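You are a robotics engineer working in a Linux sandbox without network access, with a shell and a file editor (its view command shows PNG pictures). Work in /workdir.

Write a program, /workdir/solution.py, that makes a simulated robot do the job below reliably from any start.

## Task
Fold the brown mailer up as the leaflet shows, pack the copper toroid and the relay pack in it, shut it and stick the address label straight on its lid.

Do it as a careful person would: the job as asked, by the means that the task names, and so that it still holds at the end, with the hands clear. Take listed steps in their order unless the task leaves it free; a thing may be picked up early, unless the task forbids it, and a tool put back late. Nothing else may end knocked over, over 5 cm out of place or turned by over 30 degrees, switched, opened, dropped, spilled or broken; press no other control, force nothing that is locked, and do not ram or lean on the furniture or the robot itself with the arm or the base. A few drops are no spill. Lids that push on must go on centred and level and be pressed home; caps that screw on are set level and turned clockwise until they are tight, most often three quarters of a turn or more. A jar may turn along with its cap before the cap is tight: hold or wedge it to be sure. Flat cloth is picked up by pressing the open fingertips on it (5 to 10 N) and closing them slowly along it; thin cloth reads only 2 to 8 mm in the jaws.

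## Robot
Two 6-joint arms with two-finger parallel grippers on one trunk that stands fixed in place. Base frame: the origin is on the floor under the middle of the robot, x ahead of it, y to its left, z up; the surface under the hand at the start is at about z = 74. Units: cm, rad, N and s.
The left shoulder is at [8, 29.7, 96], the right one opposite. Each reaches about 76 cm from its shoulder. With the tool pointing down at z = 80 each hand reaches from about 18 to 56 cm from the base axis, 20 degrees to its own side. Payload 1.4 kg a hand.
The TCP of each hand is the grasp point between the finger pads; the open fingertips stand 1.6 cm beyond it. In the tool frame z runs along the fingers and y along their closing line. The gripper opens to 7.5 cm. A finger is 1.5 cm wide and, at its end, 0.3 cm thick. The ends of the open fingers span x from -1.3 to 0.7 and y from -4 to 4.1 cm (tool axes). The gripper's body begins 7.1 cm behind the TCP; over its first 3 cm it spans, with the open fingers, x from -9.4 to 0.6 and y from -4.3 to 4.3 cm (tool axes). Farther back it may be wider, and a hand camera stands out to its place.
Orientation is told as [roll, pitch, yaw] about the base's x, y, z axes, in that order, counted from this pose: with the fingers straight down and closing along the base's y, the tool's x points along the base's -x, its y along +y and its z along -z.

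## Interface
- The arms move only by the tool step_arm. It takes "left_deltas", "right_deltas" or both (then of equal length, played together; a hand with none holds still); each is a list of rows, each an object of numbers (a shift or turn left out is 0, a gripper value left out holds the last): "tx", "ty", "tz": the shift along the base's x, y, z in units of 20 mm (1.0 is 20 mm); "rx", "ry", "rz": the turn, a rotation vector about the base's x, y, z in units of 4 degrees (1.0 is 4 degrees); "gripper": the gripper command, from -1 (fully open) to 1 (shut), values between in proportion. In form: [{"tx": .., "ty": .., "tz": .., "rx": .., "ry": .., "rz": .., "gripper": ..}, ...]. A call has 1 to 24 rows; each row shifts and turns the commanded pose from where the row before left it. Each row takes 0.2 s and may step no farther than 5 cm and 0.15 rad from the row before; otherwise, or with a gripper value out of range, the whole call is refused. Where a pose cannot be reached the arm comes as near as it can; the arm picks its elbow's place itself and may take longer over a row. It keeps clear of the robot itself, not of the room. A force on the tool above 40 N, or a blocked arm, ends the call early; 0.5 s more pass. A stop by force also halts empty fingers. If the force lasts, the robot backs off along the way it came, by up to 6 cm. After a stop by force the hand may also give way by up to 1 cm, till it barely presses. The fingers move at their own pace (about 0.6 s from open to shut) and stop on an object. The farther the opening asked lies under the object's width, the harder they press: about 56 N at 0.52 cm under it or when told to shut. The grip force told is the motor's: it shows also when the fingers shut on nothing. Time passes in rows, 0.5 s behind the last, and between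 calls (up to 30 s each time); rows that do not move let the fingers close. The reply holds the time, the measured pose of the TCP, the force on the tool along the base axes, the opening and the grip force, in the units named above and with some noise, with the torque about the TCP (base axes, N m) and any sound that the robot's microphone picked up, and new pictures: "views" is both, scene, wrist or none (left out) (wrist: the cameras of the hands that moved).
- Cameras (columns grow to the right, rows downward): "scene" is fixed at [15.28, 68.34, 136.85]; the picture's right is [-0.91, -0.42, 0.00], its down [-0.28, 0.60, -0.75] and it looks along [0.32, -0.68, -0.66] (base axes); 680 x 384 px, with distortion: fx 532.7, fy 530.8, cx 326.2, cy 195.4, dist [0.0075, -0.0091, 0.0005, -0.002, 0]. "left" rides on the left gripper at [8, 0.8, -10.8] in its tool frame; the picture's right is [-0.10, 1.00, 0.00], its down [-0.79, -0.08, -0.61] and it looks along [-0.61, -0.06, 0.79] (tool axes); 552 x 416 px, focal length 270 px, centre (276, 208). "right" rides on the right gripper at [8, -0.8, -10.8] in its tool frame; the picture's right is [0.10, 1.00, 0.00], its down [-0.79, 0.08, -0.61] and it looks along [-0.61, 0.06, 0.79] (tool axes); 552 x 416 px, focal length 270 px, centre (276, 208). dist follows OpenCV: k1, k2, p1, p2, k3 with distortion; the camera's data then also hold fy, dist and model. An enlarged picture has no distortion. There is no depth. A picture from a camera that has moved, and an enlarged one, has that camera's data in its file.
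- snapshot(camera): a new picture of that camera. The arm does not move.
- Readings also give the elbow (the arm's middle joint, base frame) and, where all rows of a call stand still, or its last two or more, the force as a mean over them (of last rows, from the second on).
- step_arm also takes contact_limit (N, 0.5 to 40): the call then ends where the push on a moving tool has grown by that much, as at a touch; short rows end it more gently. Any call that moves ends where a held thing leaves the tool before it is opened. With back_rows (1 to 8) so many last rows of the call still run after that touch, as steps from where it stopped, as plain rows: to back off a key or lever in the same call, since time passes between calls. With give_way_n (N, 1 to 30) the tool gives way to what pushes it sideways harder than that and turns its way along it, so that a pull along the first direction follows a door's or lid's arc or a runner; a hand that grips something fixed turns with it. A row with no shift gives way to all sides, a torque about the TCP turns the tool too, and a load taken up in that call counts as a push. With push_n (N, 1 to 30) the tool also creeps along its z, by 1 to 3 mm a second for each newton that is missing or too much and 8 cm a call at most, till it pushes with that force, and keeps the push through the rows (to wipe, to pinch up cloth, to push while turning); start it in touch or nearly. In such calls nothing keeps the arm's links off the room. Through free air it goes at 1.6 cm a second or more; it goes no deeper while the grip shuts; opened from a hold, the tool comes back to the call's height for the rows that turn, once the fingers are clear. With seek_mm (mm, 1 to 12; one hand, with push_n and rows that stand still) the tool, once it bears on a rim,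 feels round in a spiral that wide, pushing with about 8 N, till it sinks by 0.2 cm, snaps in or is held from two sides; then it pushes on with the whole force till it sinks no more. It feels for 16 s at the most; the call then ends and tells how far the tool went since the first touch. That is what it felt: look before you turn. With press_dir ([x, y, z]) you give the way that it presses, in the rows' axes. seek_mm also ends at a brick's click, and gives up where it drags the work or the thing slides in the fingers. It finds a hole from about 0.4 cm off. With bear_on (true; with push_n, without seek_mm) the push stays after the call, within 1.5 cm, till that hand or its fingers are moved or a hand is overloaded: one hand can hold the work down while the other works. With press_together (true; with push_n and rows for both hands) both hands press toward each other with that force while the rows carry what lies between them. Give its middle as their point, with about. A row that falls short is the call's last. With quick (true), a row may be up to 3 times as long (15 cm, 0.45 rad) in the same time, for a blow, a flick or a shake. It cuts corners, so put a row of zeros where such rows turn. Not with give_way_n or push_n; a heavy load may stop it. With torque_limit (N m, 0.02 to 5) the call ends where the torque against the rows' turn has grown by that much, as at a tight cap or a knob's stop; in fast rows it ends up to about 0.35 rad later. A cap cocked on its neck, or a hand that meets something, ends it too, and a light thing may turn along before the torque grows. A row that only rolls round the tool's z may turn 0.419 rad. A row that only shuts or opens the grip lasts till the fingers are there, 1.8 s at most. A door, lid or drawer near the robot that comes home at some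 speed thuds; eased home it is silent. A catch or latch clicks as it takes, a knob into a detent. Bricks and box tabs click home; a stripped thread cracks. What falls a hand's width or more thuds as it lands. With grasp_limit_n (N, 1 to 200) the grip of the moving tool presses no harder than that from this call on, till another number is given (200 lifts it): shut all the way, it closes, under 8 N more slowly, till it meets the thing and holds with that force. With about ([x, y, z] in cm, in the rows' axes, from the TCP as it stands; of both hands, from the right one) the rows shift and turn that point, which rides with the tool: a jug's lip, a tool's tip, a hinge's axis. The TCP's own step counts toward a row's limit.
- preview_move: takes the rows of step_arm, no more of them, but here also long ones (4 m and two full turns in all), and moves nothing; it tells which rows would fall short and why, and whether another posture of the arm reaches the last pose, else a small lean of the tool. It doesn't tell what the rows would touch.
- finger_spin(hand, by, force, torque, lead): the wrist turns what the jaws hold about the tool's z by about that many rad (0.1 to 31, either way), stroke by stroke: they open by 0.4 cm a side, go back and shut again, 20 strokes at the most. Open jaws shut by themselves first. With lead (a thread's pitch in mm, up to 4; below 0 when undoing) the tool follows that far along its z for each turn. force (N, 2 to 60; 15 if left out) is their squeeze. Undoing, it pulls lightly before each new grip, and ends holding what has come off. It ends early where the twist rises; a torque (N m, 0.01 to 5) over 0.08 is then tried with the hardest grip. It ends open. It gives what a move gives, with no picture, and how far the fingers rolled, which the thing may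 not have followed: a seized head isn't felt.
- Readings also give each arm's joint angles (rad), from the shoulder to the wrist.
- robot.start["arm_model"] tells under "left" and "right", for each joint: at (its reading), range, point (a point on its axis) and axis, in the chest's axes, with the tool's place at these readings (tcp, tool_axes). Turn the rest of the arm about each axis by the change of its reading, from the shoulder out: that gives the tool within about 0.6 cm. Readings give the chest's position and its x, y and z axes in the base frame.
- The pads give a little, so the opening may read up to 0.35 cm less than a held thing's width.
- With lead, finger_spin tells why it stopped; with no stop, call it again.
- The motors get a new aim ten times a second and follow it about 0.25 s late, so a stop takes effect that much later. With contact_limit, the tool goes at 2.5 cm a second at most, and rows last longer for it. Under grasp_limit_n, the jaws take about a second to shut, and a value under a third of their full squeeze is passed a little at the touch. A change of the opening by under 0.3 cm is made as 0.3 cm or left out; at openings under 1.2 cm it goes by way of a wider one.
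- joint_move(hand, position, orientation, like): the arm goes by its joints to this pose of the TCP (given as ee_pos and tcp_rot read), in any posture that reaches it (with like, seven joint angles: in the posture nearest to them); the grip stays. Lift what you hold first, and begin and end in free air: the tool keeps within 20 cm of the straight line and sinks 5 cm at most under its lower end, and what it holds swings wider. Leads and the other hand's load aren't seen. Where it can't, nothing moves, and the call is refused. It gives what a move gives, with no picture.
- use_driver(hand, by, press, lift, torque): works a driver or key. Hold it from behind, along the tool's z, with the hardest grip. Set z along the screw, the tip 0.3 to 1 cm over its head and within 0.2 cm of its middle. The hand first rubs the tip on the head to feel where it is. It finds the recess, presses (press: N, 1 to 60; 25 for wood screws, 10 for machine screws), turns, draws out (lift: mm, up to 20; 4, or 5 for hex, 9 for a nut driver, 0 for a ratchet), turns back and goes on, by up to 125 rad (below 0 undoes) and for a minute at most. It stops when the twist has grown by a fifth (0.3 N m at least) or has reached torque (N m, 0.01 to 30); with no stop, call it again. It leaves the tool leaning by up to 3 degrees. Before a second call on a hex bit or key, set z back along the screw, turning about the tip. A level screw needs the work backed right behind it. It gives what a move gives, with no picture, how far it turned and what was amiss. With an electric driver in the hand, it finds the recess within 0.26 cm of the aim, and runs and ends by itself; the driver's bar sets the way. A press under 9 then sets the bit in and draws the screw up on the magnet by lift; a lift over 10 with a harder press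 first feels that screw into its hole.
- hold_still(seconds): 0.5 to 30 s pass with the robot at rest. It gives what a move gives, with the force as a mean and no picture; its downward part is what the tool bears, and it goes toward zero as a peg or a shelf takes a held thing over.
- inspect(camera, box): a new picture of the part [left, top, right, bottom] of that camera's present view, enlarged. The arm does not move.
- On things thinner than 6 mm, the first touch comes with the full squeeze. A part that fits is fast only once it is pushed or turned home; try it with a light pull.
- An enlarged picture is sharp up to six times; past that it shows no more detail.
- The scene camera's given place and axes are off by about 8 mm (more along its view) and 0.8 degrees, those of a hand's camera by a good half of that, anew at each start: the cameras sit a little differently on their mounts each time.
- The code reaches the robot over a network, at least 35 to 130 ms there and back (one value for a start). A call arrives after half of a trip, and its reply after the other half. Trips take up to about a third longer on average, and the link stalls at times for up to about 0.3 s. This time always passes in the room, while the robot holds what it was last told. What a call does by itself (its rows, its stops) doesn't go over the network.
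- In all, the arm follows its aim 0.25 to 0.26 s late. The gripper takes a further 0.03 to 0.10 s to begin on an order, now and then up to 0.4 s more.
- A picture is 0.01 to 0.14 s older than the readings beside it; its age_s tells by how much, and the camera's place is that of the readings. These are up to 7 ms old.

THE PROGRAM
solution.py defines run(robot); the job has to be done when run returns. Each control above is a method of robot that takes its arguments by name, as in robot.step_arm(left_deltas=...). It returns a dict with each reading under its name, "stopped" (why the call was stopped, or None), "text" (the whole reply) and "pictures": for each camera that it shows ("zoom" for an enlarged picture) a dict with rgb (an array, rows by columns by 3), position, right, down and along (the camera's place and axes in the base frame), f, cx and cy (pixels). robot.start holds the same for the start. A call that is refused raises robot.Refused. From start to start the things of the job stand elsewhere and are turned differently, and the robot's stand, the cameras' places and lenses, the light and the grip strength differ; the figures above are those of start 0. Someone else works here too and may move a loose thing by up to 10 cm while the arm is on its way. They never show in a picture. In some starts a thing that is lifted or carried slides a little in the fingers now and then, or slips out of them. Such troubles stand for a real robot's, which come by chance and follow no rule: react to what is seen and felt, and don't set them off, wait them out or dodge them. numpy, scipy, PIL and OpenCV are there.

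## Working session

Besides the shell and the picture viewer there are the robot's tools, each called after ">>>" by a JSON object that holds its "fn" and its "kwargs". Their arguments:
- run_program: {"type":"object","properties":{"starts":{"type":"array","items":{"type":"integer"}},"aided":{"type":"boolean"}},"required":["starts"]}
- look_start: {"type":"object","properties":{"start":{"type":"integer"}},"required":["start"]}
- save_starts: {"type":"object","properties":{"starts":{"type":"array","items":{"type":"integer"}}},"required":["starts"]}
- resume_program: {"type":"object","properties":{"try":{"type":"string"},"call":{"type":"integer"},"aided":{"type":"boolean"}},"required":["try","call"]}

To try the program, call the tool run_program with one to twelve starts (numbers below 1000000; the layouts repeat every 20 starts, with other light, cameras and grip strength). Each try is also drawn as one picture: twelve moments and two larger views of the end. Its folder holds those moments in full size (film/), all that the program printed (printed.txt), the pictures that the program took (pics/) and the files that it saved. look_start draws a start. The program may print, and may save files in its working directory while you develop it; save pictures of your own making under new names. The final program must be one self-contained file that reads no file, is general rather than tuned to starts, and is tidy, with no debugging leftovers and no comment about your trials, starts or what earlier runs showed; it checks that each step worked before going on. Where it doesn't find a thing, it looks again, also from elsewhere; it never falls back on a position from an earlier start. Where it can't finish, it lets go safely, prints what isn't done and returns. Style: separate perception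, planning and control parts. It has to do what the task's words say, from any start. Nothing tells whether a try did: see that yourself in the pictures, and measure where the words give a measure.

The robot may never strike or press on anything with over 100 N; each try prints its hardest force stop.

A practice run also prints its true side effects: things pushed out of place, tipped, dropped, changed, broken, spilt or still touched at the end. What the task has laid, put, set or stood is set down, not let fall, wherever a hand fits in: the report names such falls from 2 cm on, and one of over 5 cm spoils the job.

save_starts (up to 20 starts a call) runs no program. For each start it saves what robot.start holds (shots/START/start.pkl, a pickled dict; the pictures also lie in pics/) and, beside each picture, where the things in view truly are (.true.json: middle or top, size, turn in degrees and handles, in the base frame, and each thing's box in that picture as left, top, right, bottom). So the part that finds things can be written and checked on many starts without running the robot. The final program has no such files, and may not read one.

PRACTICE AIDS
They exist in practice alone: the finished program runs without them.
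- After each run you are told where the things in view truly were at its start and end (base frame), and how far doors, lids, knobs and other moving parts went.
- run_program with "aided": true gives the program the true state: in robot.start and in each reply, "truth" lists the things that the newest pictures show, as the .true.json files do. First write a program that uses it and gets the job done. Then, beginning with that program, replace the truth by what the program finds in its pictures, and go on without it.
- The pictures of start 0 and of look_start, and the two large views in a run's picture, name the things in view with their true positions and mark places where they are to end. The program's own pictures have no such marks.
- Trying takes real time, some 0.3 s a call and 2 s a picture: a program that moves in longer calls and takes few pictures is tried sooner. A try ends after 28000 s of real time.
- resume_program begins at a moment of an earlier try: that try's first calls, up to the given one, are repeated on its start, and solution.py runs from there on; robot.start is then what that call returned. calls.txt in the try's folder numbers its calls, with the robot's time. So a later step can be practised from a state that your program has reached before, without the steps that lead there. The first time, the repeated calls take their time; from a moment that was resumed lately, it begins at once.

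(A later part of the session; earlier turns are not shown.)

```bash
cd /workdir; cat src/60_job*
```

```text
# ---------------------------------------------------------------- the job


class Job:
    """Decides from the state of things what is to be done next."""

    MOST_TRIES = 6

    def __init__(self, robot):
        self.rig = Rig(robot)
        self.belief, self.room = self.rig.belief, self.rig.room
        self.watcher = Watcher(self.rig)
        self.bench = Bench(self.rig, self.watcher)
        self.handling = Handling(self.bench)
        self.tries, self.done, self.parked, self.layout = collections.Counter(), set(), set(), None
        self.moving = []  # the hinges that the present task may move
        self.misses, self.front_was = 0, -90.0  # tries that have not raised the front wall, and its angle before the last
        self.cramps = 0  # how often in a row no room has been found for the hands
        self.unchecked = False  # whether an item has been handled since the last look into the mailer
        self.laying = None  # the plan for laying the label, once it has been taken

    def angle(self, name):
        return deg(self.belief.angles[name])

    @property
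    def handy(self):
        """Whether the front wall can be gripped."""
        return self.angle("front") > 55 and self.angle("lid") < 66

    def short(self, name, wanted, enough):
        """Whether a panel needs more folding; after some tries a smaller angle will do."""
        return self.angle(name) < (wanted if self.tries[name] < 3 else enough)

    def next_task(self):
        """The next task's name, what does it, and the hinges that it may move; None when all is done."""
        open_sides = [side for side in ("right", "left") if side + " outer" not in self.watcher.locked]
        if "calibration" not in self.done:
            return "calibration", self.calibrate, []
        if "clearing" not in self.done:
            return "clearing", self.clear_the_way, []
        if len(open_sides) == 2 and self.angle("back") < 9 and self.angle("front") < (70 if self.tries["folding over"] < 3 else 55):
            return "front", self.fold_front, ["front"]
        if len(open_sides) == 2 and ("back" not in self.done or self.angle("back") < 50):
            return "back", self.fold_back, ["back", "lid"]
        for side, end in [(side, "back") for side in open_sides] + [(side, "front") for side in open_sides[::-1]]:
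            name = f"{side} {end} ear"
            if self.short(name, 82, 77):
                return name, functools.partial(self.fold_ear, side, end), [end, name]
        if open_sides and self.angle("back") < (81 if self.tries["uprighting"] < 2 else 0):
            return "uprighting", self.upright_back, ["back"]
        if open_sides:
            return "rolling", functools.partial(self.roll, open_sides), ["back"]
        if self.unchecked:
            return "contents", self.check_contents, []
        for item in ITEMS:
            if item.name not in self.done:
                return item.name, functools.partial(self.pack, item), []
        if self.angle("lid") < 22:
            for side in ("right", "left"):
                if self.short(side + " wing", 82, 79):
                    return side + " wing", functools.partial(self.fold_wing, side), ["lid", side + " wing"]
            if self.short("tuck", 50, 42):
                return "tuck", self.fold_tuck, ["lid", "tuck", *WINGS]
        if self.angle("lid") < 66:
            return "lid", self.shut, ["lid", "tuck"]
        if self.short("lid", 86, 78):
            return "lid", self.press_lid, ["lid"]
        if "label" not in self.done:
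            return "label", self.stick_label, ["lid"]
        if "smoothing" not in self.done:
            return "smoothing", self.smooth_label, ["lid"]
        return None

    def work(self):
        """Carries out one task after the other, and looks after each what it has achieved."""
        while (task := self.next_task()) is not None:
            name, action, self.moving = task
            self.tries[name] += 1
            if self.tries[name] > self.MOST_TRIES + {"front": 20, "back": 4, "clearing": 6}.get(name, 0):
                raise Trouble(f"{name}: it did not work out in several tries")
            try:
                action()
                self.bench.release(*HANDS)
                self.room.caution, self.cramps = 0.0, 0
            except Trouble as trouble:
                print(f"{name}: {trouble}")
                self.bench.back_off()
            self.review(self.moving)

    def review(self, hinges):
        """Measures the mailer anew; tries again if that fails."""
        for _ in range(2):
            try:
                return self.watcher.observe(hinges)
            except Trouble as trouble:
                print(f"looking: {trouble}")
                self.bench.back_off()
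        return self.watcher.observe(hinges)

    def prepare(self, planner):
        """A planner's plan for the mailer where it lies; first moves it if there is none, or if it lies awkwardly."""
        goal, before, home, reached = None, None, self.layout.home, []
        near = lambda a, b: gap(a, b)[0] < 0.9 and gap(a, b)[1] < rad(3)
        suits = lambda frame: not any(near(frame, other) for other in reached) and planner(frame) is not None
        for moves in range(10):
            box = self.belief.box
            plan, cost = planner(box), awkwardness(box, home)
            if plan is not None and (cost < 4 or moves > 4 or not self.handy):
                return plan
            if goal is not None and (near(box, goal) or near(box, before)):
                reached.append(goal)
            if goal is None or not suits(goal):
                goal = best_frame(self.room, home, self.belief.angles, suits, urgent=plan is None)
            if plan is not None and (goal is None or cost < awkwardness(goal, home) + 4):
                return planner(box)
            if goal is None:
                break
            before = box
            self.move(goal)
        self.cramps += 1
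        raise Trouble("there is no room for the hands")

    def stroke(self, ways):
        """The first of some ways to work on a panel that there is room for, once the mailer lies well."""
        room = self.room.yielding(0.6 * min(self.cramps, 3))
        return self.prepare(lambda frame: fitting(room, frame, ways(self.belief.angles), self.belief.angles))

    def move(self, goal):
        angles = self.belief.angles
        path = plan_slide(self.room, self.belief.box, goal, angles)
        carry = Carry(self.room, path, angles) if self.handy else None
        if carry is not None and len(carry.path) > 1:
            self.bench.carry(carry)
        else:
            self.bench.slide(Slide(self.room, path, angles))
        self.review(["front"] if self.angle("front") > 5 else [])

    def calibrate(self):
        self.watcher.calibrate()
        self.done.add("calibration")

    def clear_the_way(self):
        """Chooses where the mailer is to be folded, and moves an item that is in the way or hard to reach from there."""
        for item in set(ITEMS) - set(self.watcher.places):
            self.watcher.search_item(item)
        self.layout = self.layout or Layout(self.room, self.belief.box)
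        for item, place in self.watcher.places.items():
            if item.name not in self.parked and not self.layout.suits(self.room, item, place) and self.park(item):
                return
        self.done.add("clearing")

    def park(self, item):
        """Moves an item to a better spot; tells whether there was a way."""
        card = standing_card(self.belief.box, [self.belief.angles])
        place = self.watcher.places[item]
        parking = functools.partial(plan_parking, self.room, item, layout=self.layout, card=card)
        dragging = functools.partial(plan_drag, self.room, item, card=card)
        if parking(place) is not None:
            self.handling.transfer(item, parking, False)
            self.parked.add(item.name)
        elif dragging(place) is not None:
            self.handling.drag(item, dragging)
        else:
            return False
        return True

    def fold_front(self):
        self.misses += self.angle("front") < self.front_was + 4
        self.front_was = self.angle("front")
        hands = HANDS if (self.belief.box[1, 3] > -2) == (self.misses // 3 % 2 == 0) else HANDS[::-1]
        fold, *pinch = self.stroke(functools.partial(front_wall_raisings, hands)).chosen
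        if pinch:
            return self.bench.pinch(*pinch, self.misses)
        self.tries["folding over"] += 1
        self.bench.fold_over(fold)

    def fold_back(self):
        if self.belief.angles["back"] < TIPPING:
            self.bench.tilt_base(self.stroke(base_tilts))
        elif self.angle("back") < 58:
            self.bench.push(self.stroke(functools.partial(back_wall_pushes, end=132)))
        else:
            self.bench.push(self.stroke(wall_creases), 20)
            self.done.add("back")

    def fold_ear(self, side, end):
        if end == "back":
            self.bench.push(self.stroke(functools.partial(back_ear_pushes, side)), 2)
        else:
            self.bench.swing(self.stroke(functools.partial(front_ear_swings, side)), 2)

    def upright_back(self):
        self.bench.push(self.stroke(back_wall_uprightings), 10)

    def roll(self, sides):
        plan = self.stroke(functools.partial(rolls, sides))
        self.moving += family(plan.hand + " outer")
        self.bench.roll(plan)

    def pack(self, item):
        planner = lambda place, box: plan_packing(self.room, item, place, box, self.belief.angles)
        if item not in self.watcher.places:
            self.watcher.search_item(item)
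        place = self.watcher.places[item]
        if planner(place, self.belief.box) is None and not self.layout.can_pack(self.room, item, place) and self.park(item):
            return
        self.prepare(lambda box: planner(self.watcher.places[item], box))
        self.unchecked = True
        self.handling.transfer(item, lambda place: planner(place, self.belief.box), True)
        self.watcher.forget_item(item)

    def check_contents(self):
        inside = self.watcher.contents()
        for item in inside:
            self.watcher.forget_item(item)
        self.done = self.done - {item.name for item in ITEMS} | {item.name for item in inside}
        self.unchecked, self.tries["contents"] = False, 0

    def fold_wing(self, side):
        self.bench.swing(self.stroke(functools.partial(wing_swings, side)), 25)

    def fold_tuck(self):
        self.bench.swing(self.stroke(tuck_swings), 25)

    def shut(self):
        plan, hinges = self.stroke(shuttings), self.moving
        self.moving = hinges + ["back", *WINGS]
        self.bench.shut(plan)
        self.moving = hinges

    def press_lid(self):
        self.bench.press_lid(*self.prepare(lambda box: lid_press(self.room, box, (0, -2), 13)))

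    def take_label(self):
        """Peels the label in a way that lets it be laid; returns the plan for that."""
        self.watcher.find_label_again()
        failures, laying = self.tries["label"] - 1, lambda peel, box: fitting(self.room, box, layings(peel), self.belief.angles)
        takers = list(itertools.islice((peel for peel in peels(failures > 0) if peel.can_take(self.room, self.watcher.label)), 4))
        takers = takers[failures // 2:] + takers[:failures // 2]
        peel = self.prepare(lambda box: next((peel for peel in takers if laying(peel, box)), None))
        self.handling.peel(peel)
        return laying(peel, self.belief.box)

    def stick_label(self):
        self.laying = self.laying or self.take_label()
        if not self.handling.hover(self.laying):
            if self.watcher.label_on_feeder():
                self.laying = None
                self.room.loads.clear()
                raise Trouble("the fingers did not get the label")
            self.handling.hover(self.laying)
        self.done.add("label")
        self.handling.lay(self.laying)

    def smooth_label(self):
        label = self.watcher.label_on_lid()
        if label is None:
            self.done.remove("label")
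            raise Trouble("the label is not on the lid")
        self.handling.smooth(label)
        self.done.add("smoothing")


def run(robot):
    job = Job(robot)
    try:
        job.watcher.find_mounts()
        job.watcher.survey()
        job.work()
        print("The mailer is folded, packed, shut and labelled.")
    except Trouble as trouble:
        print(f"Not done: {trouble}")
        job.bench.back_off()
    with contextlib.suppress(Trouble):
        job.rig.travel(**{hand: rest_pose(hand) for hand in HANDS})
```

```bash
cd /workdir; cat src/50_folding*
```

```text
# ---------------------------------------------------------------- control: working on the card


class Bench:
    """Both hands at work on the mailer."""

    def __init__(self, rig, watcher):
        self.rig, self.belief, self.room, self.arms = rig, rig.belief, rig.room, rig.arms
        self.watcher, self.holding = watcher, rig.belief.holding

    def play(self, frame, options=None, **paths):
        self.rig.play({hand: [step.within(frame) for step in path] for hand, path in paths.items()}, **options or {})

    def slide(self, plan):
        """Slides the mailer along a path under the fingertips, or between them."""
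        def step(hand, k, share=1.0, way=np.zeros(3), more=0.0):
            return Step(plan.tools[hand][k], force=share * plan.force(hand, k, way) + more)

        off = lambda hand, k, distance: pose(plan.normals[hand][k] * distance) @ plan.tools[hand][k]
        tips = lambda: np.array([apply(self.arms[hand].tool, FINGERTIP) for hand in HANDS]) * [1, 1, 0]
        self.rig.travel(dict.fromkeys(HANDS, 0), **{hand: off(hand, 0, 3) for hand in HANDS})
        self.rig.settle(*HANDS, within=0.25, tries=2)
        self.watcher.look(*HANDS)
        self.rig.play({hand: [Step(off(hand, 0, distance)) for distance in (2, 1.1, 0.5, 0.15)]
                       + [step(hand, 0, share) for share in (0.3, 0.65, 1, 1)] for hand in HANDS})
        held, more = apply(inv(self.belief.box), tips()), np.zeros((2, 3))
        self.rig.play({hand: [step(hand, k + 1, way=way) for k, way in enumerate(np.diff(tools[:, :3, 3], axis=0))]
                       for hand, tools in plan.tools.items()})
        for _ in range(3):
            lags = apply(plan.path[-1], held) - tips()
            self.note("slid", "left", lags=lags[:, :2].ravel(), right=self.rig.reply["right_wrist_force"])
            if np.linalg.norm(lags, axis=1).max() < 0.6:
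                break
            more = more * (np.sum(more * lags, 1, keepdims=True) > 0) + np.clip(lags, -0.8, 0.8)
            self.rig.play({hand: [step(hand, -1, way=lag, more=extra)] * 2 for hand, lag, extra in zip(HANDS, lags, more)})
        (u, v, _), (x, y, _) = held[1] - held[0], np.diff(tips(), axis=0)[0]
        turn = math.atan2(y, x) - math.atan2(v, u)
        self.belief.put(level(*(tips().mean(0) - rot(Z * turn) @ held.mean(0))[:2], turn), 0.8, 4)
        self.rig.play({hand: [step(hand, -1, share) for share in (0.55, 0)]
                       + [Step(off(hand, -1, distance)) for distance in (0.5, 1.5, 3)] for hand in HANDS})

    def carry(self, plan):
        """Slides the mailer along a path by its front wall."""
        hand, grip = plan.hand, plan.grip
        self.take_hold(hand, grip, **{OTHER[hand]: rest_pose(OTHER[hand])})
        self.rig.play({hand: [Step(frame @ grip.tool) for frame in plan.path[1:]]})
        self.rig.settle(hand, within=0.2, tries=2)
        self.belief.put(plan.path[-1], 0.6, 3)
        self.holding[hand] = (plan.path[-1], grip)
        self.release(hand)

    def tip(self, hand, frame, own=(0, 0, TIP)):
        """Where a point of the tool is, in the mailer's frame."""
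        return apply(inv(frame) @ self.arms[hand].tool, own)

    def stand_on(self, hand, frame, start, at, press):
        """Touches down gently; returns the press to ask for so that the force read comes to the wanted one."""
        gentle = press - 7
        self.play(frame, **{hand: touch_down(start, gentle, at)})
        return float(np.clip(press + gentle - self.rig.reply[hand + "_wrist_force"][2], gentle, press + 2))

    def pinch(self, plan, attempt):
        """Shuts the fingers of one hand on a panel's edge, from try to try a little differently, and raises it."""
        hand, name, other = plan.hand, plan.edge.name, OTHER[plan.hand]
        self.rig.travel({hand: OPEN}, **{hand: self.belief.box @ raised(plan.start(), 3.5), other: rest_pose(other)})
        self.watcher.look(hand)
        frame, angle = self.belief.box, self.belief.angles[name] * (self.belief.angles[name] > rad(4))
        start, at = plan.start(angle, attempt), plan.standing if angle else plan.middle
        self.rig.go(speed=1, **{hand: frame @ raised(start, 0.7 + plan.edge.length * math.sin(angle))})
        self.rig.settle(hand, within=0.1)
        if angle:
            self.rig.go(speed=0.5, **{hand: frame @ raised(start, 0.7)})
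        press = self.stand_on(hand, frame, start, at, plan.TRIES[attempt % len(plan.TRIES)][2])
        self.play(frame, plan.SQUEEZE, **{hand: [Step(start, 6.0, -Z * press, at)] * 5})
        path = plan.rolling(start, plan.FIRST_ROLL * np.arange(1, 5) / 4, press + 2)
        self.play(frame, plan.SQUEEZE, **{hand: path})
        self.note("catch", hand, attempt=attempt, press=press, squeeze=self.rig.reply[hand + "_finger_force"])
        if self.arms[hand].opening < plan.WIDTH + 0.4 or self.rig.reply[hand + "_finger_force"] < 4:
            self.open_pinch(hand, frame, path[-1])
            raise Trouble("the fingers did not catch the edge")
        path = plan.rolling(start, np.r_[plan.FIRST_ROLL, np.linspace(plan.FIRST_ROLL, plan.roll, 9)], press + 2)
        self.play(frame, plan.SQUEEZE, **{hand: path})
        self.rig.wait(10)
        self.note("rolled", hand)
        self.open_pinch(hand, frame, path[-1])
        self.belief.expect(name, deg(angle) + 11, 8)

    def open_pinch(self, hand, frame, last):
        self.play(frame, **{hand: [Step(last.target, width, last.force * share, last.at)
                                   for width, share in ((last.width, 0.6), (OPEN, 0.5), (OPEN, 0.4), (OPEN, 0))]})
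        self.play(frame, dict(grasp_limit_n=200), **{hand: [Step(raised(last.target, z)) for z in (0.5, 1.5, 3)]})
        self.belief.nudged(0.5, 2)

    def fold_over(self, plan, end=143, dwell=8):
        """Pushes a raised panel over to an angle, so that its crease takes a set."""
        hand, holder, edge, frame = plan.hand, OTHER[plan.hand], plan.edge, self.belief.box
        start = self.belief.angles[edge.name]
        depth = min(plan.DEPTH, edge.length * math.sin(start) - 0.3)
        self.rig.travel(dict.fromkeys(HANDS, 0), **{hand: frame @ plan.tool(start, -1.5, 1.0), holder: frame @ plan.hold.approach})
        path = [Step(plan.tool(start, depth * k, beyond)) for k, beyond in ((0, 0.9), (1, 0.9), (1, 0.7), (1, 0.4), (1, 0.1))]
        path += [Step(plan.tool(start, depth), force=-edge.out * push) for push in (1.5, 3)]
        self.play(frame, **{hand: path, holder: plan.hold.taking()})
        self.holding[holder] = (frame, plan.hold)
        angles = np.r_[np.arange(deg(start) + 5, 55, 5), np.arange(max(60, deg(start) + 5), end, 9), end]
        extra = 0.0
        for part in np.split(angles, np.searchsorted(angles, [65, 100, 130])):
            path = [Step(plan.tool(rad(a), np.interp(a, [45, 85], [depth, plan.DEPTH])),
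                         force=edge.direction(rad(a + 90)) * edge.moment / (edge.length - plan.DEPTH)
                         - edge.out * (np.interp(a, [30, 70], [3, 0]) + extra * math.sin(rad(a)))
                         - Z * np.interp(a, [140, 175], [0, 5]))
                    for a in part]
            if path:
                self.play(frame, **{hand: path})
                lag = self.tip(hand, frame, plan.corner) - apply(path[-1].target, plan.corner)
                extra += 1.5 * (lag @ edge.out) * (part[-1] > 80)
                self.note("at", hand, angle=part[-1], lag=lag)
        self.rig.wait(dwell)
        path = [Step(plan.tool(rad(a), plan.DEPTH)) for a in np.arange(end - 14, 75, -14)]
        self.play(frame, **{hand: path + [Step(pose(edge.out * 0.5 * k + Z * 0.9 * k) @ path[-1].target) for k in (1, 2, 3)]})
        self.belief.nudged(0.2, 1)
        self.belief.expect(edge.name, 0.56 * end, 7)

    def take_hold(self, holder, hold, widths=None, hinges=(), **goals):
        """Brings the holding hand to its hold, unless it is there already; the other hand goes to its goal.
        The named hinges are measured on the way."""
        widths = dict(widths or {})
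        there = holder in self.holding and gap(self.holding[holder][1].tool, hold.tool)[0] < 0.1
        self.release(*goals, *[] if there else [holder])
        if not there:
            widths[holder], goals[holder] = hold.width, self.belief.box @ hold.approach
        if goals:
            self.rig.travel(widths, **goals)
        if not there:
            self.rig.settle(holder, within=0.15, tries=2)
            self.watcher.look(holder, hinges=hinges)
            self.take_down(holder, hold)
        if OTHER[holder] in widths:
            self.rig.settle(OTHER[holder], within=0.25, tries=2)
            self.watcher.look(OTHER[holder])

    def take_down(self, holder, hold):
        """Takes the holding hand from its approach to its hold."""
        self.holding[holder] = (self.belief.box, hold)
        self.play(self.belief.box, **{holder: hold.taking()})
        self.belief.nudged(0.2, 1.5)
        if isinstance(hold, FrontStop):
            self.rig.settle(holder, within=0.15)
            self.belief.nudged(0.4, 1.5)
        self.note("held", holder)
        if isinstance(hold, Grip) and self.arms[holder].opening < 0.1:
            raise Trouble(f"the holding hand missed the {hold.touched[0]}")
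        if isinstance(hold, FrontGrip):
            self.belief.expect("front", 89, 2)

    def release(self, *hands):
        """Takes these hands off the mailer, if they hold it."""
        held = {hand: self.holding.pop(hand) for hand in hands if hand in self.holding}
        for part in (lambda hold: hold.loosening(), lambda hold: hold.leaving()):
            paths = {hand: [step.within(frame) for step in part(hold)] for hand, (frame, hold) in held.items() if part(hold)}
            if paths:
                self.rig.withdraw(paths)
        for _, hold in held.values():
            if isinstance(hold, FrontGrip) and not self.watcher.locked:
                self.belief.expect("front", deg(hold.wall), 4)

    def reach_in(self, plan):
        first = plan.stages[0]
        self.play(self.belief.box, **{plan.hand: [Step(plan.drawn_back(first, share)) for share in (0.75, 0.5, 0.3, 0.15, 0, 0)]})

    def push(self, plan, dwell=0):
        first = plan.stages[0]
        self.take_hold(OTHER[plan.hand], plan.hold, {plan.hand: first.width},
                       **{plan.hand: self.belief.box @ plan.drawn_back(first)})
        self.reach_in(plan)
        self.sweep(plan)
        self.come_back(plan, plan.stages[-1], dwell)

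    def swing(self, plan, dwell):
        """Creases a panel by gripping it and turning it about its hinge."""
        hand, (first, gripped) = plan.hand, plan.stages[:2]
        self.take_hold(OTHER[hand], plan.hold, {hand: first.width}, **{hand: self.belief.box @ plan.drawn_back(first)})
        self.reach_in(plan)
        self.play(self.belief.box, **{hand: [plan.step(gripped)] * 4})
        self.note("gripped", hand)
        if self.arms[hand].opening < 0.1:
            raise Trouble(f"the fingers missed the {plan.panel}")
        try:
            self.sweep(plan, 1, feedback=plan.panel in WINGS)
        except Trouble:
            self.come_back(plan, plan.nearest_stage(inv(self.belief.box) @ self.arms[hand].tool))
            raise
        self.come_back(plan, plan.stages[-1], dwell)
        self.release(OTHER[hand])
        self.belief.nudged(0.5, 2)

    def roll(self, plan):
        """Raises a side wall, rolls its strip over the ears and presses the tab home."""
        side, holder, s = plan.hand, OTHER[plan.hand], SIDES[plan.hand]
        axes = plan.stages[0].axes
        under = lambda out, height=0.0: placed(axes, vec(s * (19.2 + out), -2.6, 0.9 + height), tip_corner(axes, -Z))
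        self.take_hold(holder, plan.hold, {side: 0}, **{side: self.belief.box @ under(3.5, 2)})
        frame, grip = self.belief.box, self.holding[holder][1]
        own = lambda steps: [step.within(inv(frame) @ self.holding[holder][0]) for step in steps]
        self.play(frame, **{holder: own(grip.rocking((1.5, 3.5, 5.5, 7.5, 9, 9))),
                            side: [Step(under(3.5, height)) for height in (1.5, 1, 0.6, 0.3, 0.1, 0)]})
        self.rig.settle(*HANDS, within=0.15, tries=2)
        self.play(frame, **{side: [Step(under(out)) for out in (2.6, 1.7, 0.8, 0)]})
        self.note("under", side)
        self.play(frame, **{holder: own(grip.rocking((7.5, 5.5, 3.5, 1.5, 0)) + [Step(grip.tool, force=grip.force)]),
                            side: [plan.step(stage) for stage in plan.between(*plan.stages[:2], 0.7)]})
        self.sweep(plan, 1, feedback=False)
        self.note("curled", side)
        self.belief.nudged(0.4, 1.5)
        self.seat_tab(side, frame, plan.stages[-1].axes)
        for part in ("outer", "top", "inner", "front ear", "back ear"):
            self.belief.expect(f"{side} {part}", 89.5, 1)
            self.watcher.locked.add(f"{side} {part}")
        self.belief.expect("front", 88, 3)

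    def seat_tab(self, side, frame, axes):
        """Squeezes a rolled wall and strokes it downward until its tab clicks."""
        astride, clicks = lambda z: placed(axes, vec(SIDES[side] * 8.4, 0, z), (0, 0, TIP)), self.rig.clicks
        self.play(frame, **{side: [Step(astride(1.6), 1.7)] * 2 + [Step(astride(1.9), 0)] * 4})
        for squeeze in (6, 7.5, 10, 12):
            self.play(frame, dict(grasp_limit_n=squeeze), **{side: [Step(astride(1.9), 0)] * 6})
            self.note("light", side)
            if self.arms[side].opening < 0.6:
                break
            self.play(frame, **{side: [Step(astride(z), 0, -Z * squeeze * k)
                                       for z, k in ((1.6, 0.3), (1.3, 0.6), (1, 0.9), (0.7, 1.2), (0.7, 1.2))]})
            self.note("stroked", side)
            self.play(frame, dict(grasp_limit_n=200), **{side: [Step(astride(1.2), 0)] + [Step(astride(1.2), 1.6)] * 3})
            if self.rig.clicks > clicks:
                break
            self.play(frame, **{side: [Step(astride(1.9), 1.6)] * 2 + [Step(astride(1.9), 0)] * 4})
        self.rig.withdraw({side: [Step(frame @ astride(1.4) @ pose(-Z * back), 3) for back in (0, 0, 1, 3, 5, 7)]},
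                          grasp_limit_n=200)
        if self.rig.clicks == clicks:
            raise Trouble(f"the {side} wall's tab did not click")

    def shut(self, plan):
        """Leads the creased tuck in behind the front wall and presses the lid down."""
        hand, holder = plan.hand, OTHER[plan.hand]
        self.take_hold(holder, plan.hold, {hand: plan.WIDE}, **{hand: self.belief.box @ plan.approach})
        frame = self.belief.box
        try:
            self.play(frame, **{hand: plan.bending})
            self.note("wedged", hand)
            self.keep_to(hand, frame, plan.leading)
            self.note("led", hand)
            self.play(frame, **{hand: plan.pressing})
            self.note("pressed", hand)
            if self.tip(hand, frame, plan.pressing[-1].at)[2] > HEIGHT + 0.45:
                raise Trouble("the lid did not go down")
            self.rig.wait(30)
            for name in ("lid", "tuck", *WINGS):
                self.belief.expect(name, 90, 3)
        finally:
            self.belief.nudged(0.5, 2)
            last = self.arms[hand].goal
            self.rig.withdraw({hand: [Step(last, force=-Z * press) for press in (4, 0)]
                               + [Step(raised(last, z), OPEN) for z in (0.5, 1.5, 3)]})
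            self.rig.rise(hand, TABLE_Z + 19)

    def press_lid(self, hand, hold):
        """Holds the lid down until its crease has taken a set."""
        self.rig.travel({hand: 0}, **{hand: self.belief.box @ raised(hold.tool, 4.5), OTHER[hand]: rest_pose(OTHER[hand])})
        self.play(self.belief.box, **{hand: [Step(raised(hold.tool, z), force=-Z * 3) for z in (3.5, 2.7, 2, 1.5)] + hold.taking()})
        self.rig.wait(30)
        self.note("pressed", hand)
        self.play(self.belief.box, **{hand: hold.leaving()})
        self.belief.expect("lid", 87, 4)

    def keep_to(self, hand, frame, path):
        """Plays a path bit by bit, pushing the harder the farther the fingers trail it."""
        more, way = np.zeros(3), unit(apply(path[-1].target, path[-1].at) - apply(path[0].target, path[0].at))
        for first in range(0, len(path), 2):
            part = path[first:first + 2]
            for _ in range(4):
                self.play(frame, **{hand: [Step(step.target, step.width, step.force + more, step.at) for step in part]})
                part = part[-1:]
                lag = apply(part[0].target, part[0].at) - self.tip(hand, frame, part[0].at)
                more = more + Push.GAIN * lag
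                if np.linalg.norm(lag) < 0.25:
                    break
            self.note("kept", hand, lag=lag, more=more)
            if lag @ way > 0.9:
                raise Trouble("something is in the hand's way")

    def tilt_base(self, plan):
        """Creases the flat back wall till a finger gets under the tuck, and lifts it over; one hand always holds the base."""
        hand, holder = plan.hand, OTHER[plan.hand]
        self.take_hold(hand, plan.grip, {holder: 0}, **{holder: self.belief.box @ plan.hold.approach})
        frame, grip = self.holding[hand]
        self.take_down(holder, plan.hold)
        self.play(frame, **{hand: grip.lifting(np.linspace(0, plan.tilt, 14)[1:])})
        self.rig.wait(8)
        self.note("tilted", hand)
        if self.arms[hand].opening < 0.1:
            raise Trouble("the front wall slipped from the fingers")
        self.play(frame, **{hand: grip.lifting(np.linspace(plan.tilt, 24, 7)[1:])})
        self.release(holder)
        self.play(frame, **{hand: plan.lowering + [Step(grip.tool, force=grip.force)] * 2})
        self.belief.expect("back", plan.SET, 6)
        self.belief.nudged(0.4, 2)
        self.take_hold(holder, plan.push.hold, hinges=["back"])
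        self.note("handed", holder)
        if self.belief.angles["back"] < rad(15):
            raise Trouble("the back wall has not risen")
        self.push(plan.push_at(self.room, self.belief.box, self.belief.angles))

    def act(self, plan, stages, more=np.zeros(3), then=()):
        """Takes the working hand through these stages of a push, and the holding hand along if it has to tilt the mailer."""
        paths = {plan.hand: [step.within(self.belief.box) for step in [plan.step(stage, more) for stage in stages] + list(then)]}
        if "tilt" in stages[0].angles:
            frame, grip = self.holding[OTHER[plan.hand]]
            paths[OTHER[plan.hand]] = [step.within(frame) for step in grip.lifting([stage.angles["tilt"] for stage in stages])]
        self.rig.play(paths)

    def sweep(self, plan, first=0, feedback=True):
        """Carries out a push from one of its stages on; the holding hand stays down."""
        hand, frame = plan.hand, self.belief.box
        more = np.zeros(3)
        for a, b in zip(plan.stages[first:], plan.stages[first + 1:]):
            stages = plan.between(a, b)
            for _ in range(1 + plan.CORRECTIONS):
                self.act(plan, stages, more)
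                lag = apply(plan.step(b).target, plan.tip(b)) - self.tip(hand, frame, plan.tip(b))
                more, stages = more + plan.GAIN * feedback * lag, [b]
                more *= min(1.0, 5 / (np.linalg.norm(more) + 1e-9))
                if (abs(lag @ plan.normal(b)) < 0.45 and np.linalg.norm(lag) < 0.8) or not feedback:
                    break
            self.note("at", hand, angles=np.array(list(b.angles.values())), lag=lag, more=more)
            if feedback and np.linalg.norm(lag) > 2:
                raise Trouble(f"the finger slipped on the {plan.panel}")

    def come_back(self, plan, stage, dwell=0):
        """Lets the crease take its set, and follows the panel back from a stage."""
        hand, frame = plan.hand, self.belief.box
        if dwell:
            self.rig.wait(dwell)
        self.note("pushed", hand)
        stages = [stage] + plan.returns
        self.act(plan, [stage for a, b in zip(stages, stages[1:]) for stage in plan.between(a, b, 2.0)])
        self.play(frame, **{hand: [Step(plan.drawn_back(stages[-1], share)) for share in (0, 0.2, 0.5, 1)]})
        self.belief.nudged(0.2, 1)
        for name, angle in stages[-1].angles.items():
            if name in HINGES and abs(rad(angle) - self.belief.angles[name]) > rad(3):
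                self.belief.expect(name, angle, 8)

    def back_off(self):
        """After trouble: lets go of whatever the hands hold or press on, and draws them back."""
        card = cKDTree(apply(self.belief.box, mailer_points(self.belief.angles)))
        for hand in sorted(HANDS, key=lambda hand: hand in self.holding):
            arm = self.arms[hand]
            try:
                if hand in self.holding:
                    self.release(hand)
                elif card.query(apply(arm.tool, FINGERTIP))[0] < 3 or apply(arm.tool, FINGERTIP)[2] < TABLE_Z + 3:
                    width = min(max(arm.opening + 1.5, 2.5), OPEN)
                    self.rig.play({hand: [Step(arm.tool @ pose(-Z * back), width) for back in (0, 0.3, 1, 2.5, 4, 5.5)]},
                                  grasp_limit_n=200)
                self.rig.grip(hand, arm.width)
            except Trouble:
                self.rig.reset_command(hand)
        self.belief.nudged(0.8, 4)

    def note(self, *_, **__):
        pass
```

View /workdir/runs/144_start204/film.png

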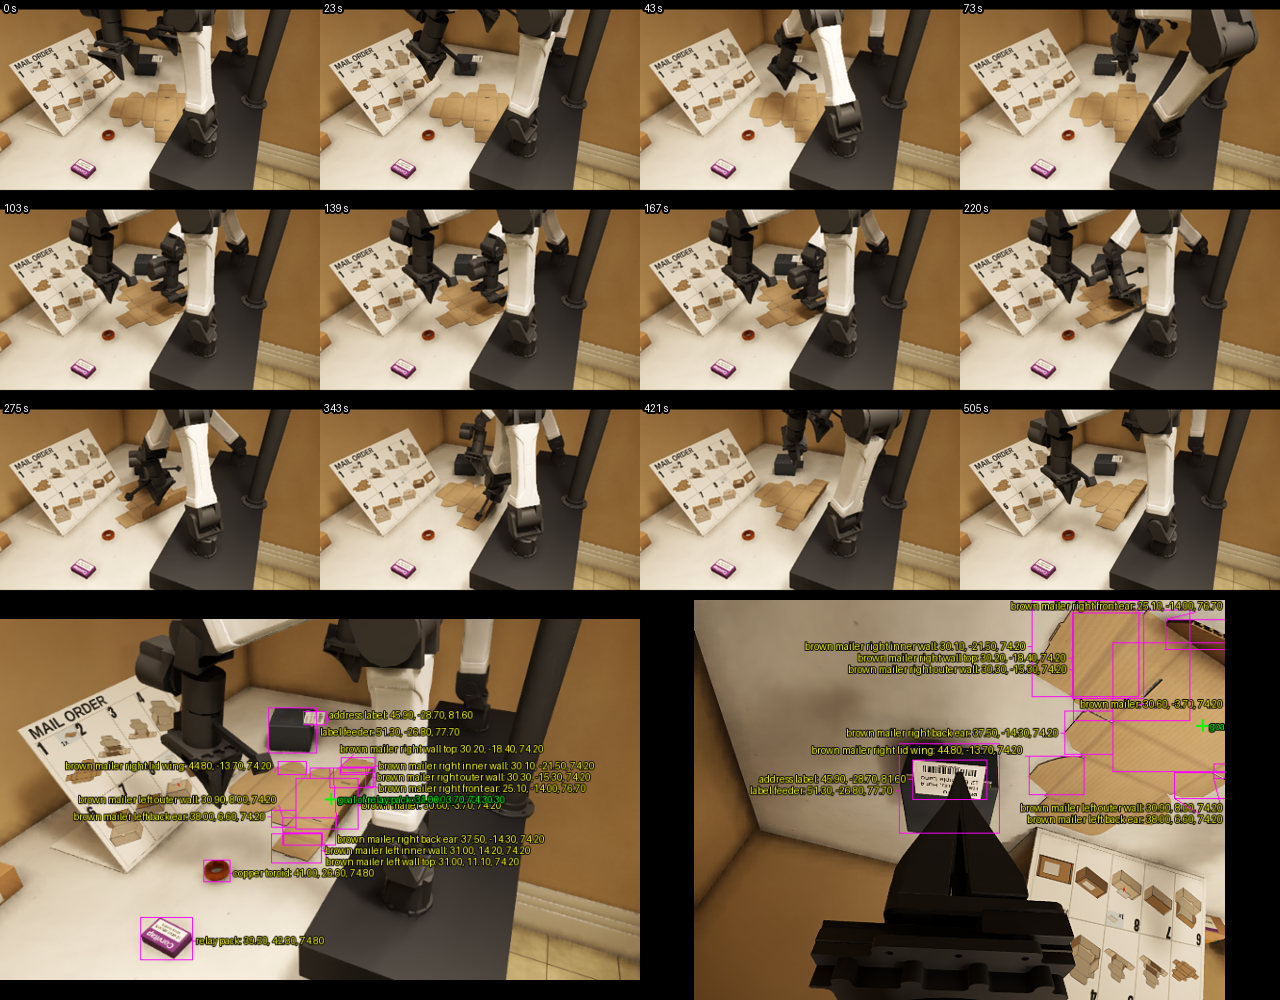

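```bash
cd /workdir; cat src/40_control.py
```

```text
# ---------------------------------------------------------------- control

JOINT_FRICTION = rad([0.42, 0.45, 0.5, 0.88, 1.0, 0.9])  # how far each joint trails its command without a load
LOAD_FRICTION = vec(0.15, 0.16, 0.165, 0.06, 0.1, 0.1)  # the share of its load that adds to that
SAG = 0.04  # the share of the arm's weight that the motors leave uncarried
JOINT_DELAY = vec(0, 0, 0, 0.9, 0.9, 0.8)  # rows by which the wrist follows later than the arm
WRIST_LEVERS = vec(0, 0, 0, 24, 17, 2)  # cm from the wrist's joints to the fingertips


class Arm:
    """One arm: turns true tool poses into commands, with its errors and friction allowed for."""

    def __init__(self, start, hand, belief):
        self.hand, self.belief = hand, belief
        self.kinematics = Kinematics(start, hand)
        self.drive, self.trim, self.lead = np.zeros((3, 6))
        self.width, self.lost = OPEN, False
        self.read(start)
        self.command = self.reading
        self.aim = self.q
        self.mount = inv(self.reading) @ Picture(start["pictures"][hand], hand).read

    def read(self, reply):
        self.reading = read_pose(reply, self.hand)
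        self.q = self.kinematics.solve(self.reading, self.kinematics.angles(reply))[0]
        self.opening = reply[self.hand + "_grip_width"]

    def forget_command(self):
        self.command, self.aim = self.reading, self.q

    def basis(self, q):
        return error_basis(self.kinematics, q, self.drive)

    def true_pose(self, q):
        return twisted(self.kinematics.chain(q)[0], self.belief.arm_error(self.hand, self.basis(q)))

    @property
    def tool(self):
        return self.true_pose(self.q)

    @property
    def goal(self):
        return self.true_pose(self.aim)

    def shortfalls(self):
        """By how much each joint's error keeps the two fingertips from their aims."""
        tool, points, axes = self.kinematics.chain(self.q)
        tips = apply(tool, [[0, s * self.width / 2, TIP] for s in (-1, 1)])
        return np.hstack([np.cross(axes, tip - points) for tip in tips]) * (self.aim - self.q)[:, None] / math.sqrt(2)

    @property
    def miss(self):
        return np.linalg.norm(self.shortfalls().sum(0))

    def weight(self, q):
        """By how much the arm's own weight would bend its joints."""
        return -100 * gravity_torques(*self.kinematics.chain(q)) / self.kinematics.STIFFNESS

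    def joints_for(self, target, seed):
        """Joint readings at which the tool is truly at the target, and the miss in cm."""
        q = seed
        for _ in range(2):
            error = self.belief.arm_error(self.hand, self.basis(q))
            q, miss = self.kinematics.solve(twisted(target, -error), q)
        return q, miss

    def correct(self):
        """Sets the leads so that the joints that are most to blame take out part of the last move's error."""
        error, shares = self.aim - self.q, self.shortfalls()
        off = shares @ unit(shares.sum(0)) > max(0.04, self.miss / 4)
        onward = np.clip(self.trim + 0.6 * error, -rad(1), rad(1))
        backward = -0.3 * np.sign(error) * (JOINT_FRICTION + LOAD_FRICTION * np.abs(self.weight(self.aim)))
        self.trim = np.where(off, np.where(error * self.drive > 0, onward, backward), self.trim)
        self.drive = np.where(off, np.sign(error), self.drive)

    def course(self, path):
        """The joint angles from the present aim through a list of steps."""
        angles = [self.aim]
        for step in path:
            q, miss = self.joints_for(step.target, angles[-1])
            if miss > 0.3:
                raise Trouble(f"out of the {self.hand} arm's reach")
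            angles.append(q)
        return angles

    def rows(self, path, angles):
        """The commands for a list of steps and their course, and one more in which the wrist comes to rest."""
        moves = np.diff(angles + angles[-1:] * 2, axis=0)
        ahead = JOINT_DELAY * (moves[:-1] + moves[1:]) / 2
        ahead[0] += JOINT_DELAY * moves[0] / 2
        rows = []
        for step, q, extra in zip(path + path[-1:], angles[1:] + angles[-1:], ahead):
            self.width = self.width if step.width is None else step.width
            rows.append(self.row(q, step.force, step.at, extra))
        return rows

    def row(self, q, force=None, at=None, ahead=0.0):
        """The next command on the way to these joint angles, while pushing with a force."""
        lead = np.zeros(6) if force is None else self.kinematics.lead(q, force, at)
        drive = np.clip(self.drive + (q - self.aim + 0.2 * (lead - self.lead)) / rad(0.05), -1, 1)
        self.trim = np.where(drive * self.drive > 0, self.trim, 0) * np.exp(-np.abs(q - self.aim) / rad(15))
        self.drive, self.aim, self.lead = drive, q, lead
        weight = self.weight(q)
        friction = JOINT_FRICTION + LOAD_FRICTION * np.abs(weight + lead)
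        q = q + 0.92 * drive * friction + SAG * weight + self.trim + lead + ahead
        return self.row_toward(self.kinematics.chain(np.clip(q, *(self.kinematics.limits + [0.02, -0.02]).T))[0])

    def row_toward(self, target):
        """The row that takes the command as far toward a pose as one row may."""
        distance, angle = gap(self.command, target)
        target = blend(self.command, target, min(1.0, 4.9 / max(distance, 1e-9), 0.148 / max(angle, 1e-9)))
        shift = (target[:3, 3] - self.command[:3, 3]) / 2
        turn = deg(rotvec(target[:3, :3] @ self.command[:3, :3].T)) / 4
        self.command = target
        row = dict(zip(("tx", "ty", "tz", "rx", "ry", "rz"), map(float, np.r_[shift, turn])))
        row["gripper"] = float(np.clip(1 - 2 * self.width / OPEN, -1, 1))
        return row

    def renewal(self):
        """The rows that give the last command anew, after a stop has dropped it."""
        last, self.command = self.command, self.reading
        return [self.row_toward(blend(self.reading, last, share)) for share in np.linspace(0.2, 1, 5)]


class Rig:
    """The robot: both arms and the cameras."""

    def __init__(self, robot):
        self.robot, self.belief = robot, Belief()
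        self.arms = {hand: Arm(robot.start, hand, self.belief) for hand in HANDS}
        self.room = Room({hand: arm.kinematics for hand, arm in self.arms.items()}, self.belief)
        self.reply, self.clicks = robot.start, 0

    def call(self, control, **arguments):
        try:
            return getattr(self.robot, control)(**arguments)
        except self.robot.Refused as refusal:
            for arm in self.arms.values():
                arm.lost = True
            raise Trouble(f"the robot refused: {refusal}") from refusal

    def send(self, rows, **options):
        """One call; returns the row in which it ended because a held thing had left the fingers, or None.
        Any stop drops the commands of both hands; a hand that was only holding is then given its command again."""
        self.reply = self.call("step_arm", **{hand + "_deltas": r for hand, r in rows.items()}, **options)
        self.clicks += "click" in str(self.reply.get("heard"))
        stop, short = self.reply["stopped"], "out of reach" in self.reply["text"]
        failed = short or (stop and "left the tool" not in stop)
        for hand, arm in self.arms.items():
            arm.read(self.reply)
            arm.lost |= short and hand in rows
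            if stop and (failed or hand in rows):
                arm.forget_command()
        if failed:
            self.room.caution = min(self.room.caution + 0.4 * short, 1.6)
            raise Trouble("a move fell short" if short else "a hand was stopped")
        if not stop:
            return None
        for hand in set(HANDS) - set(rows):
            self.send({hand: self.arms[hand].renewal()})
        row = re.search(r"row (\d+)", stop)
        return int(row[1]) if row else 1

    def play(self, paths, **options):
        """Plays lists of steps, one for each hand, together, and the slower the farther a wrist has to turn."""
        count = max(map(len, paths.values()))
        paths = {hand: [Step(self.arms[hand].goal)] + path + path[-1:] * (count - len(path)) for hand, path in paths.items()}
        turns = [np.diff(self.room.postures(hand, [step.target for step in path]).q, axis=0) for hand, path in paths.items()]
        parts = np.clip(np.ceil((np.abs(turns) @ WRIST_LEVERS).max(0)), 1, 5).astype(int)
        self.play_rows({hand: [Step(blend(a.target, b.target, (k + 1) / n), b.width, b.force, b.at)
                               for a, b, n in zip(path, path[1:], parts) for k in range(n)] for hand, path in paths.items()},
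                       **options)

    def play_rows(self, paths, **options):
        """Plays lists of steps, a row for each step."""
        first, count = 0, max(map(len, paths.values()))
        while first < count:
            part = range(first, min(first + 23, count))
            steps = {hand: [path[min(i, len(path) - 1)] for i in part] for hand, path in paths.items()}
            courses = {hand: self.arms[hand].course(path) for hand, path in steps.items()}
            stopped = self.send({hand: self.arms[hand].rows(steps[hand], courses[hand]) for hand in paths}, **options)
            first += len(part) if stopped is None else max(1, min(stopped, len(part)) - 1)

    def withdraw(self, paths, **options):
        """Plays steps that take hands away from finished work; a stop on the way is no failure."""
        try:
            self.play(paths, **options)
        except Trouble:
            for hand in paths:
                self.reset_command(hand)

    def wait(self, seconds):
        self.call("hold_still", seconds=seconds)

    def grip(self, hand, width, limit=200):
        """Moves only the fingers, with a limit to their force, and waits for them."""
        self.arms[hand].width = width
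        self.send({hand: [{"gripper": 1 - 2 * width / OPEN}] * 2}, grasp_limit_n=limit)

    def reset_command(self, hand):
        """In free air: has the robot take the hand's present pose for its command."""
        with contextlib.suppress(self.robot.Refused):
            position, orientation, like = (self.reply[hand + name] for name in ("_ee_pos", "_tcp_rot", "_joint angles"))
            self.reply = self.robot.joint_move(hand=hand, position=position, orientation=orientation, like=like)
        self.arms[hand].forget_command()
        self.arms[hand].read(self.reply)
        self.arms[hand].lost = False

    def line(self, start, end, speed=2.5, **step):
        distance, angle = gap(start, end)
        count = max(1, math.ceil(max(distance / speed, angle / min(0.1, speed * 0.06))))
        return [Step(blend(start, end, (i + 1) / count), **step) for i in range(count)]

    def go(self, speed=2.5, width=None, force=None, rest=0, **targets):
        """Straight moves of one or both hands."""
        self.play({hand: self.line(self.arms[hand].goal, target, speed, width=width, force=force)
                   + [Step(target, width, force)] * rest for hand, target in targets.items()})

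    def rise(self, hand, height):
        now = {other: self.room.postures(other, arm.goal).q for other, arm in self.arms.items()}
        stages = sweep(self.room, [now, {**now, hand: lifted(self.room, hand, self.arms[hand].goal, height)}], 3.5, 0.11)
        self.play_rows({hand: [Step(stage[hand]) for stage in stages]})

    def travel(self, widths=None, **targets):
        """Takes one or both hands through free air to these poses; the fingers move on the way."""
        widths = widths or {}
        for hand in targets:
            if self.arms[hand].lost:
                self.reset_command(hand)
        card = apply(self.belief.box, mailer_points(self.belief.angles))
        jaws = {hand: (arm.width, widths.get(hand, arm.width)) for hand, arm in self.arms.items()}
        if any(self.room.postures(hand, tool).margin < 0 for hand, tool in targets.items()):
            raise Trouble("a place is out of reach")
        stages, clear = plan_route(self.room, {hand: arm.goal for hand, arm in self.arms.items()}, targets, jaws, card)
        self.play_rows({hand: [Step(stage[hand], jaws[hand][int(row >= clear)]) for row, stage in enumerate(stages)]
                        for hand in HANDS if hand in targets or hand in widths})
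        for hand, target in targets.items():
            if self.arms[hand].miss > 2:
                self.reset_command(hand)
                self.go(**{hand: target})

    def settle(self, *hands, within=0.12, tries=4):
        """In free air: corrects the hands until their fingertips are where they were sent."""
        for _ in range(tries):
            arms = [self.arms[hand] for hand in hands if self.arms[hand].miss > within]
            if not arms:
                break
            for arm in arms:
                arm.correct()
            self.send({arm.hand: [arm.row(arm.aim) for _ in range(2)] for arm in arms})

    def wrap_picture(self, data, source):
        picture = Picture(data, source)
        joints = [arm.kinematics.chain(arm.q)[1] for hand, arm in self.arms.items() if hand != source]
        picture.sleeves = np.vstack([np.linspace(points[i], points[i + 1], 12) for points in joints for i in (1, 2)])
        if source != "scene":
            arm = self.arms[source]
            picture.tool, picture.basis, picture.mount = arm.reading, arm.basis(arm.q), arm.mount
            picture.opening = arm.opening
        self.belief.place_camera(picture)
        return picture

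    def picture(self, source, box=None):
        if box is None:
            return self.wrap_picture(self.call("snapshot", camera=source)["pictures"][source], source)
        reply = self.call("inspect", camera=source, box=[int(v) for v in box])
        return self.wrap_picture(reply["pictures"]["zoom"], source)
```

```bash
cd /workdir; wc -l runs/144_start204/calls.txt; sed -n 1,400p runs/144_start204/calls.txt | cut -c1-200 | tail -130; ls runs/144_start204/pics | grep -v json | tail -60 | tr '\n' ' '
```

```text
267 runs/144_start204/calls.txt
138 230.7 s snapshot
139 232.1 s step_arm
140 233.0 s step_arm
141 234.0 s step_arm
142 235.0 s step_arm
143 236.0 s step_arm
144 237.4 s step_arm
145 239.4 s step_arm
146 241.2 s step_arm
147 242.8 s step_arm
148 247.2 s step_arm
149 257.8 s hold_still
150 259.4 s step_arm
151 261.0 s step_arm
152 263.5 s step_arm
153 263.6 s inspect
154 263.6 s snapshot
155 263.7 s snapshot
156 268.5 s step_arm
157 271.4 s step_arm
158 273.6 s step_arm
159 275.2 s step_arm
160 276.6 s step_arm
161 278.0 s step_arm
162 286.6 s hold_still
163 288.9 s step_arm
164 290.9 s step_arm
165 294.6 s step_arm
166 294.7 s inspect
167 294.8 s snapshot
168 294.9 s snapshot
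169 307.2 s step_arm
170 308.2 s step_arm
171 309.2 s step_arm
172 309.2 s snapshot
173 315.5 s step_arm
174 319.4 s step_arm
175 320.8 s step_arm
176 322.7 s step_arm
177 325.2 s step_arm
178 325.3 s inspect
179 325.4 s snapshot
180 325.5 s snapshot
181 332.8 s step_arm
182 333.8 s step_arm
183 334.8 s step_arm
184 334.9 s snapshot
185 339.6 s step_arm
186 342.2 s step_arm
187 343.2 s step_arm
188 344.7 s step_arm
189 347.5 s step_arm
190 348.5 s step_arm
191 349.3 s joint_move
192 352.4 s step_arm
193 352.5 s inspect
194 352.6 s snapshot
195 352.7 s snapshot
196 361.9 s step_arm
197 362.0 s snapshot
198 366.9 s step_arm
199 369.5 s step_arm
200 370.5 s step_arm
201 371.9 s step_arm
202 374.7 s step_arm
203 375.6 s step_arm
204 376.4 s joint_move
205 379.6 s step_arm
206 379.7 s inspect
207 379.8 s snapshot
208 379.9 s snapshot
209 392.9 s step_arm
210 393.9 s step_arm
211 393.9 s snapshot
212 398.6 s step_arm
213 401.2 s step_arm
214 402.2 s step_arm
215 403.6 s step_arm
216 406.4 s step_arm
217 407.4 s step_arm
218 408.2 s joint_move
219 411.3 s step_arm
220 411.4 s inspect
221 411.4 s snapshot
222 411.5 s snapshot
223 421.3 s step_arm
224 422.3 s step_arm
225 423.3 s step_arm
226 423.4 s inspect
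227 423.4 s snapshot
228 423.5 s snapshot
229 433.8 s step_arm
230 434.8 s step_arm
231 435.8 s step_arm
232 435.9 s inspect
233 436.0 s snapshot
234 436.1 s snapshot
235 445.6 s step_arm
236 446.6 s step_arm
237 447.6 s step_arm
238 447.8 s inspect
239 447.8 s snapshot
240 447.9 s snapshot
241 458.0 s step_arm
242 459.0 s step_arm
243 460.0 s step_arm
244 460.1 s inspect
245 460.2 s snapshot
246 460.3 s snapshot
247 471.0 s step_arm
248 471.9 s step_arm
249 473.0 s step_arm
250 473.1 s inspect
251 473.2 s snapshot
252 473.3 s snapshot
253 483.4 s step_arm
254 484.4 s step_arm
255 485.4 s step_arm
256 485.5 s inspect
257 485.6 s snapshot
258 485.7 s snapshot
259 496.1 s step_arm
260 497.1 s step_arm
261 498.1 s step_arm
262 498.1 s inspect
263 498.2 s snapshot
264 498.4 s snapshot
265 501.9 s step_arm
266 502.8 s step_arm
267 505.3 s step_arm
082_right.png 099_zoom.png 100_left.png 101_right.png 104_right.png 116_zoom.png 117_left.png 118_right.png 121_right.png 137_zoom.png 138_left.png 139_right.png 142_right.png 159_zoom.png 160_left.png 161_right.png 163_right.png 181_zoom.png 182_left.png 183_right.png 196_zoom.png 197_left.png 198_right.png 203_left.png 210_zoom.png 211_left.png 212_right.png 216_left.png 226_zoom.png 227_left.png 228_right.png 231_left.png 240_zoom.png 241_left.png 242_right.png 246_left.png 255_zoom.png 256_left.png 257_right.png 262_zoom.png 263_left.png 264_right.png 268_zoom.png 269_left.png 270_right.png 275_zoom.png 276_left.png 277_right.png 281_zoom.png 282_left.png 283_right.png 288_zoom.png 289_left.png 290_right.png 294_zoom.png 295_left.png 296_right.png 301_zoom.png 302_left.png 303_right.png 
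```

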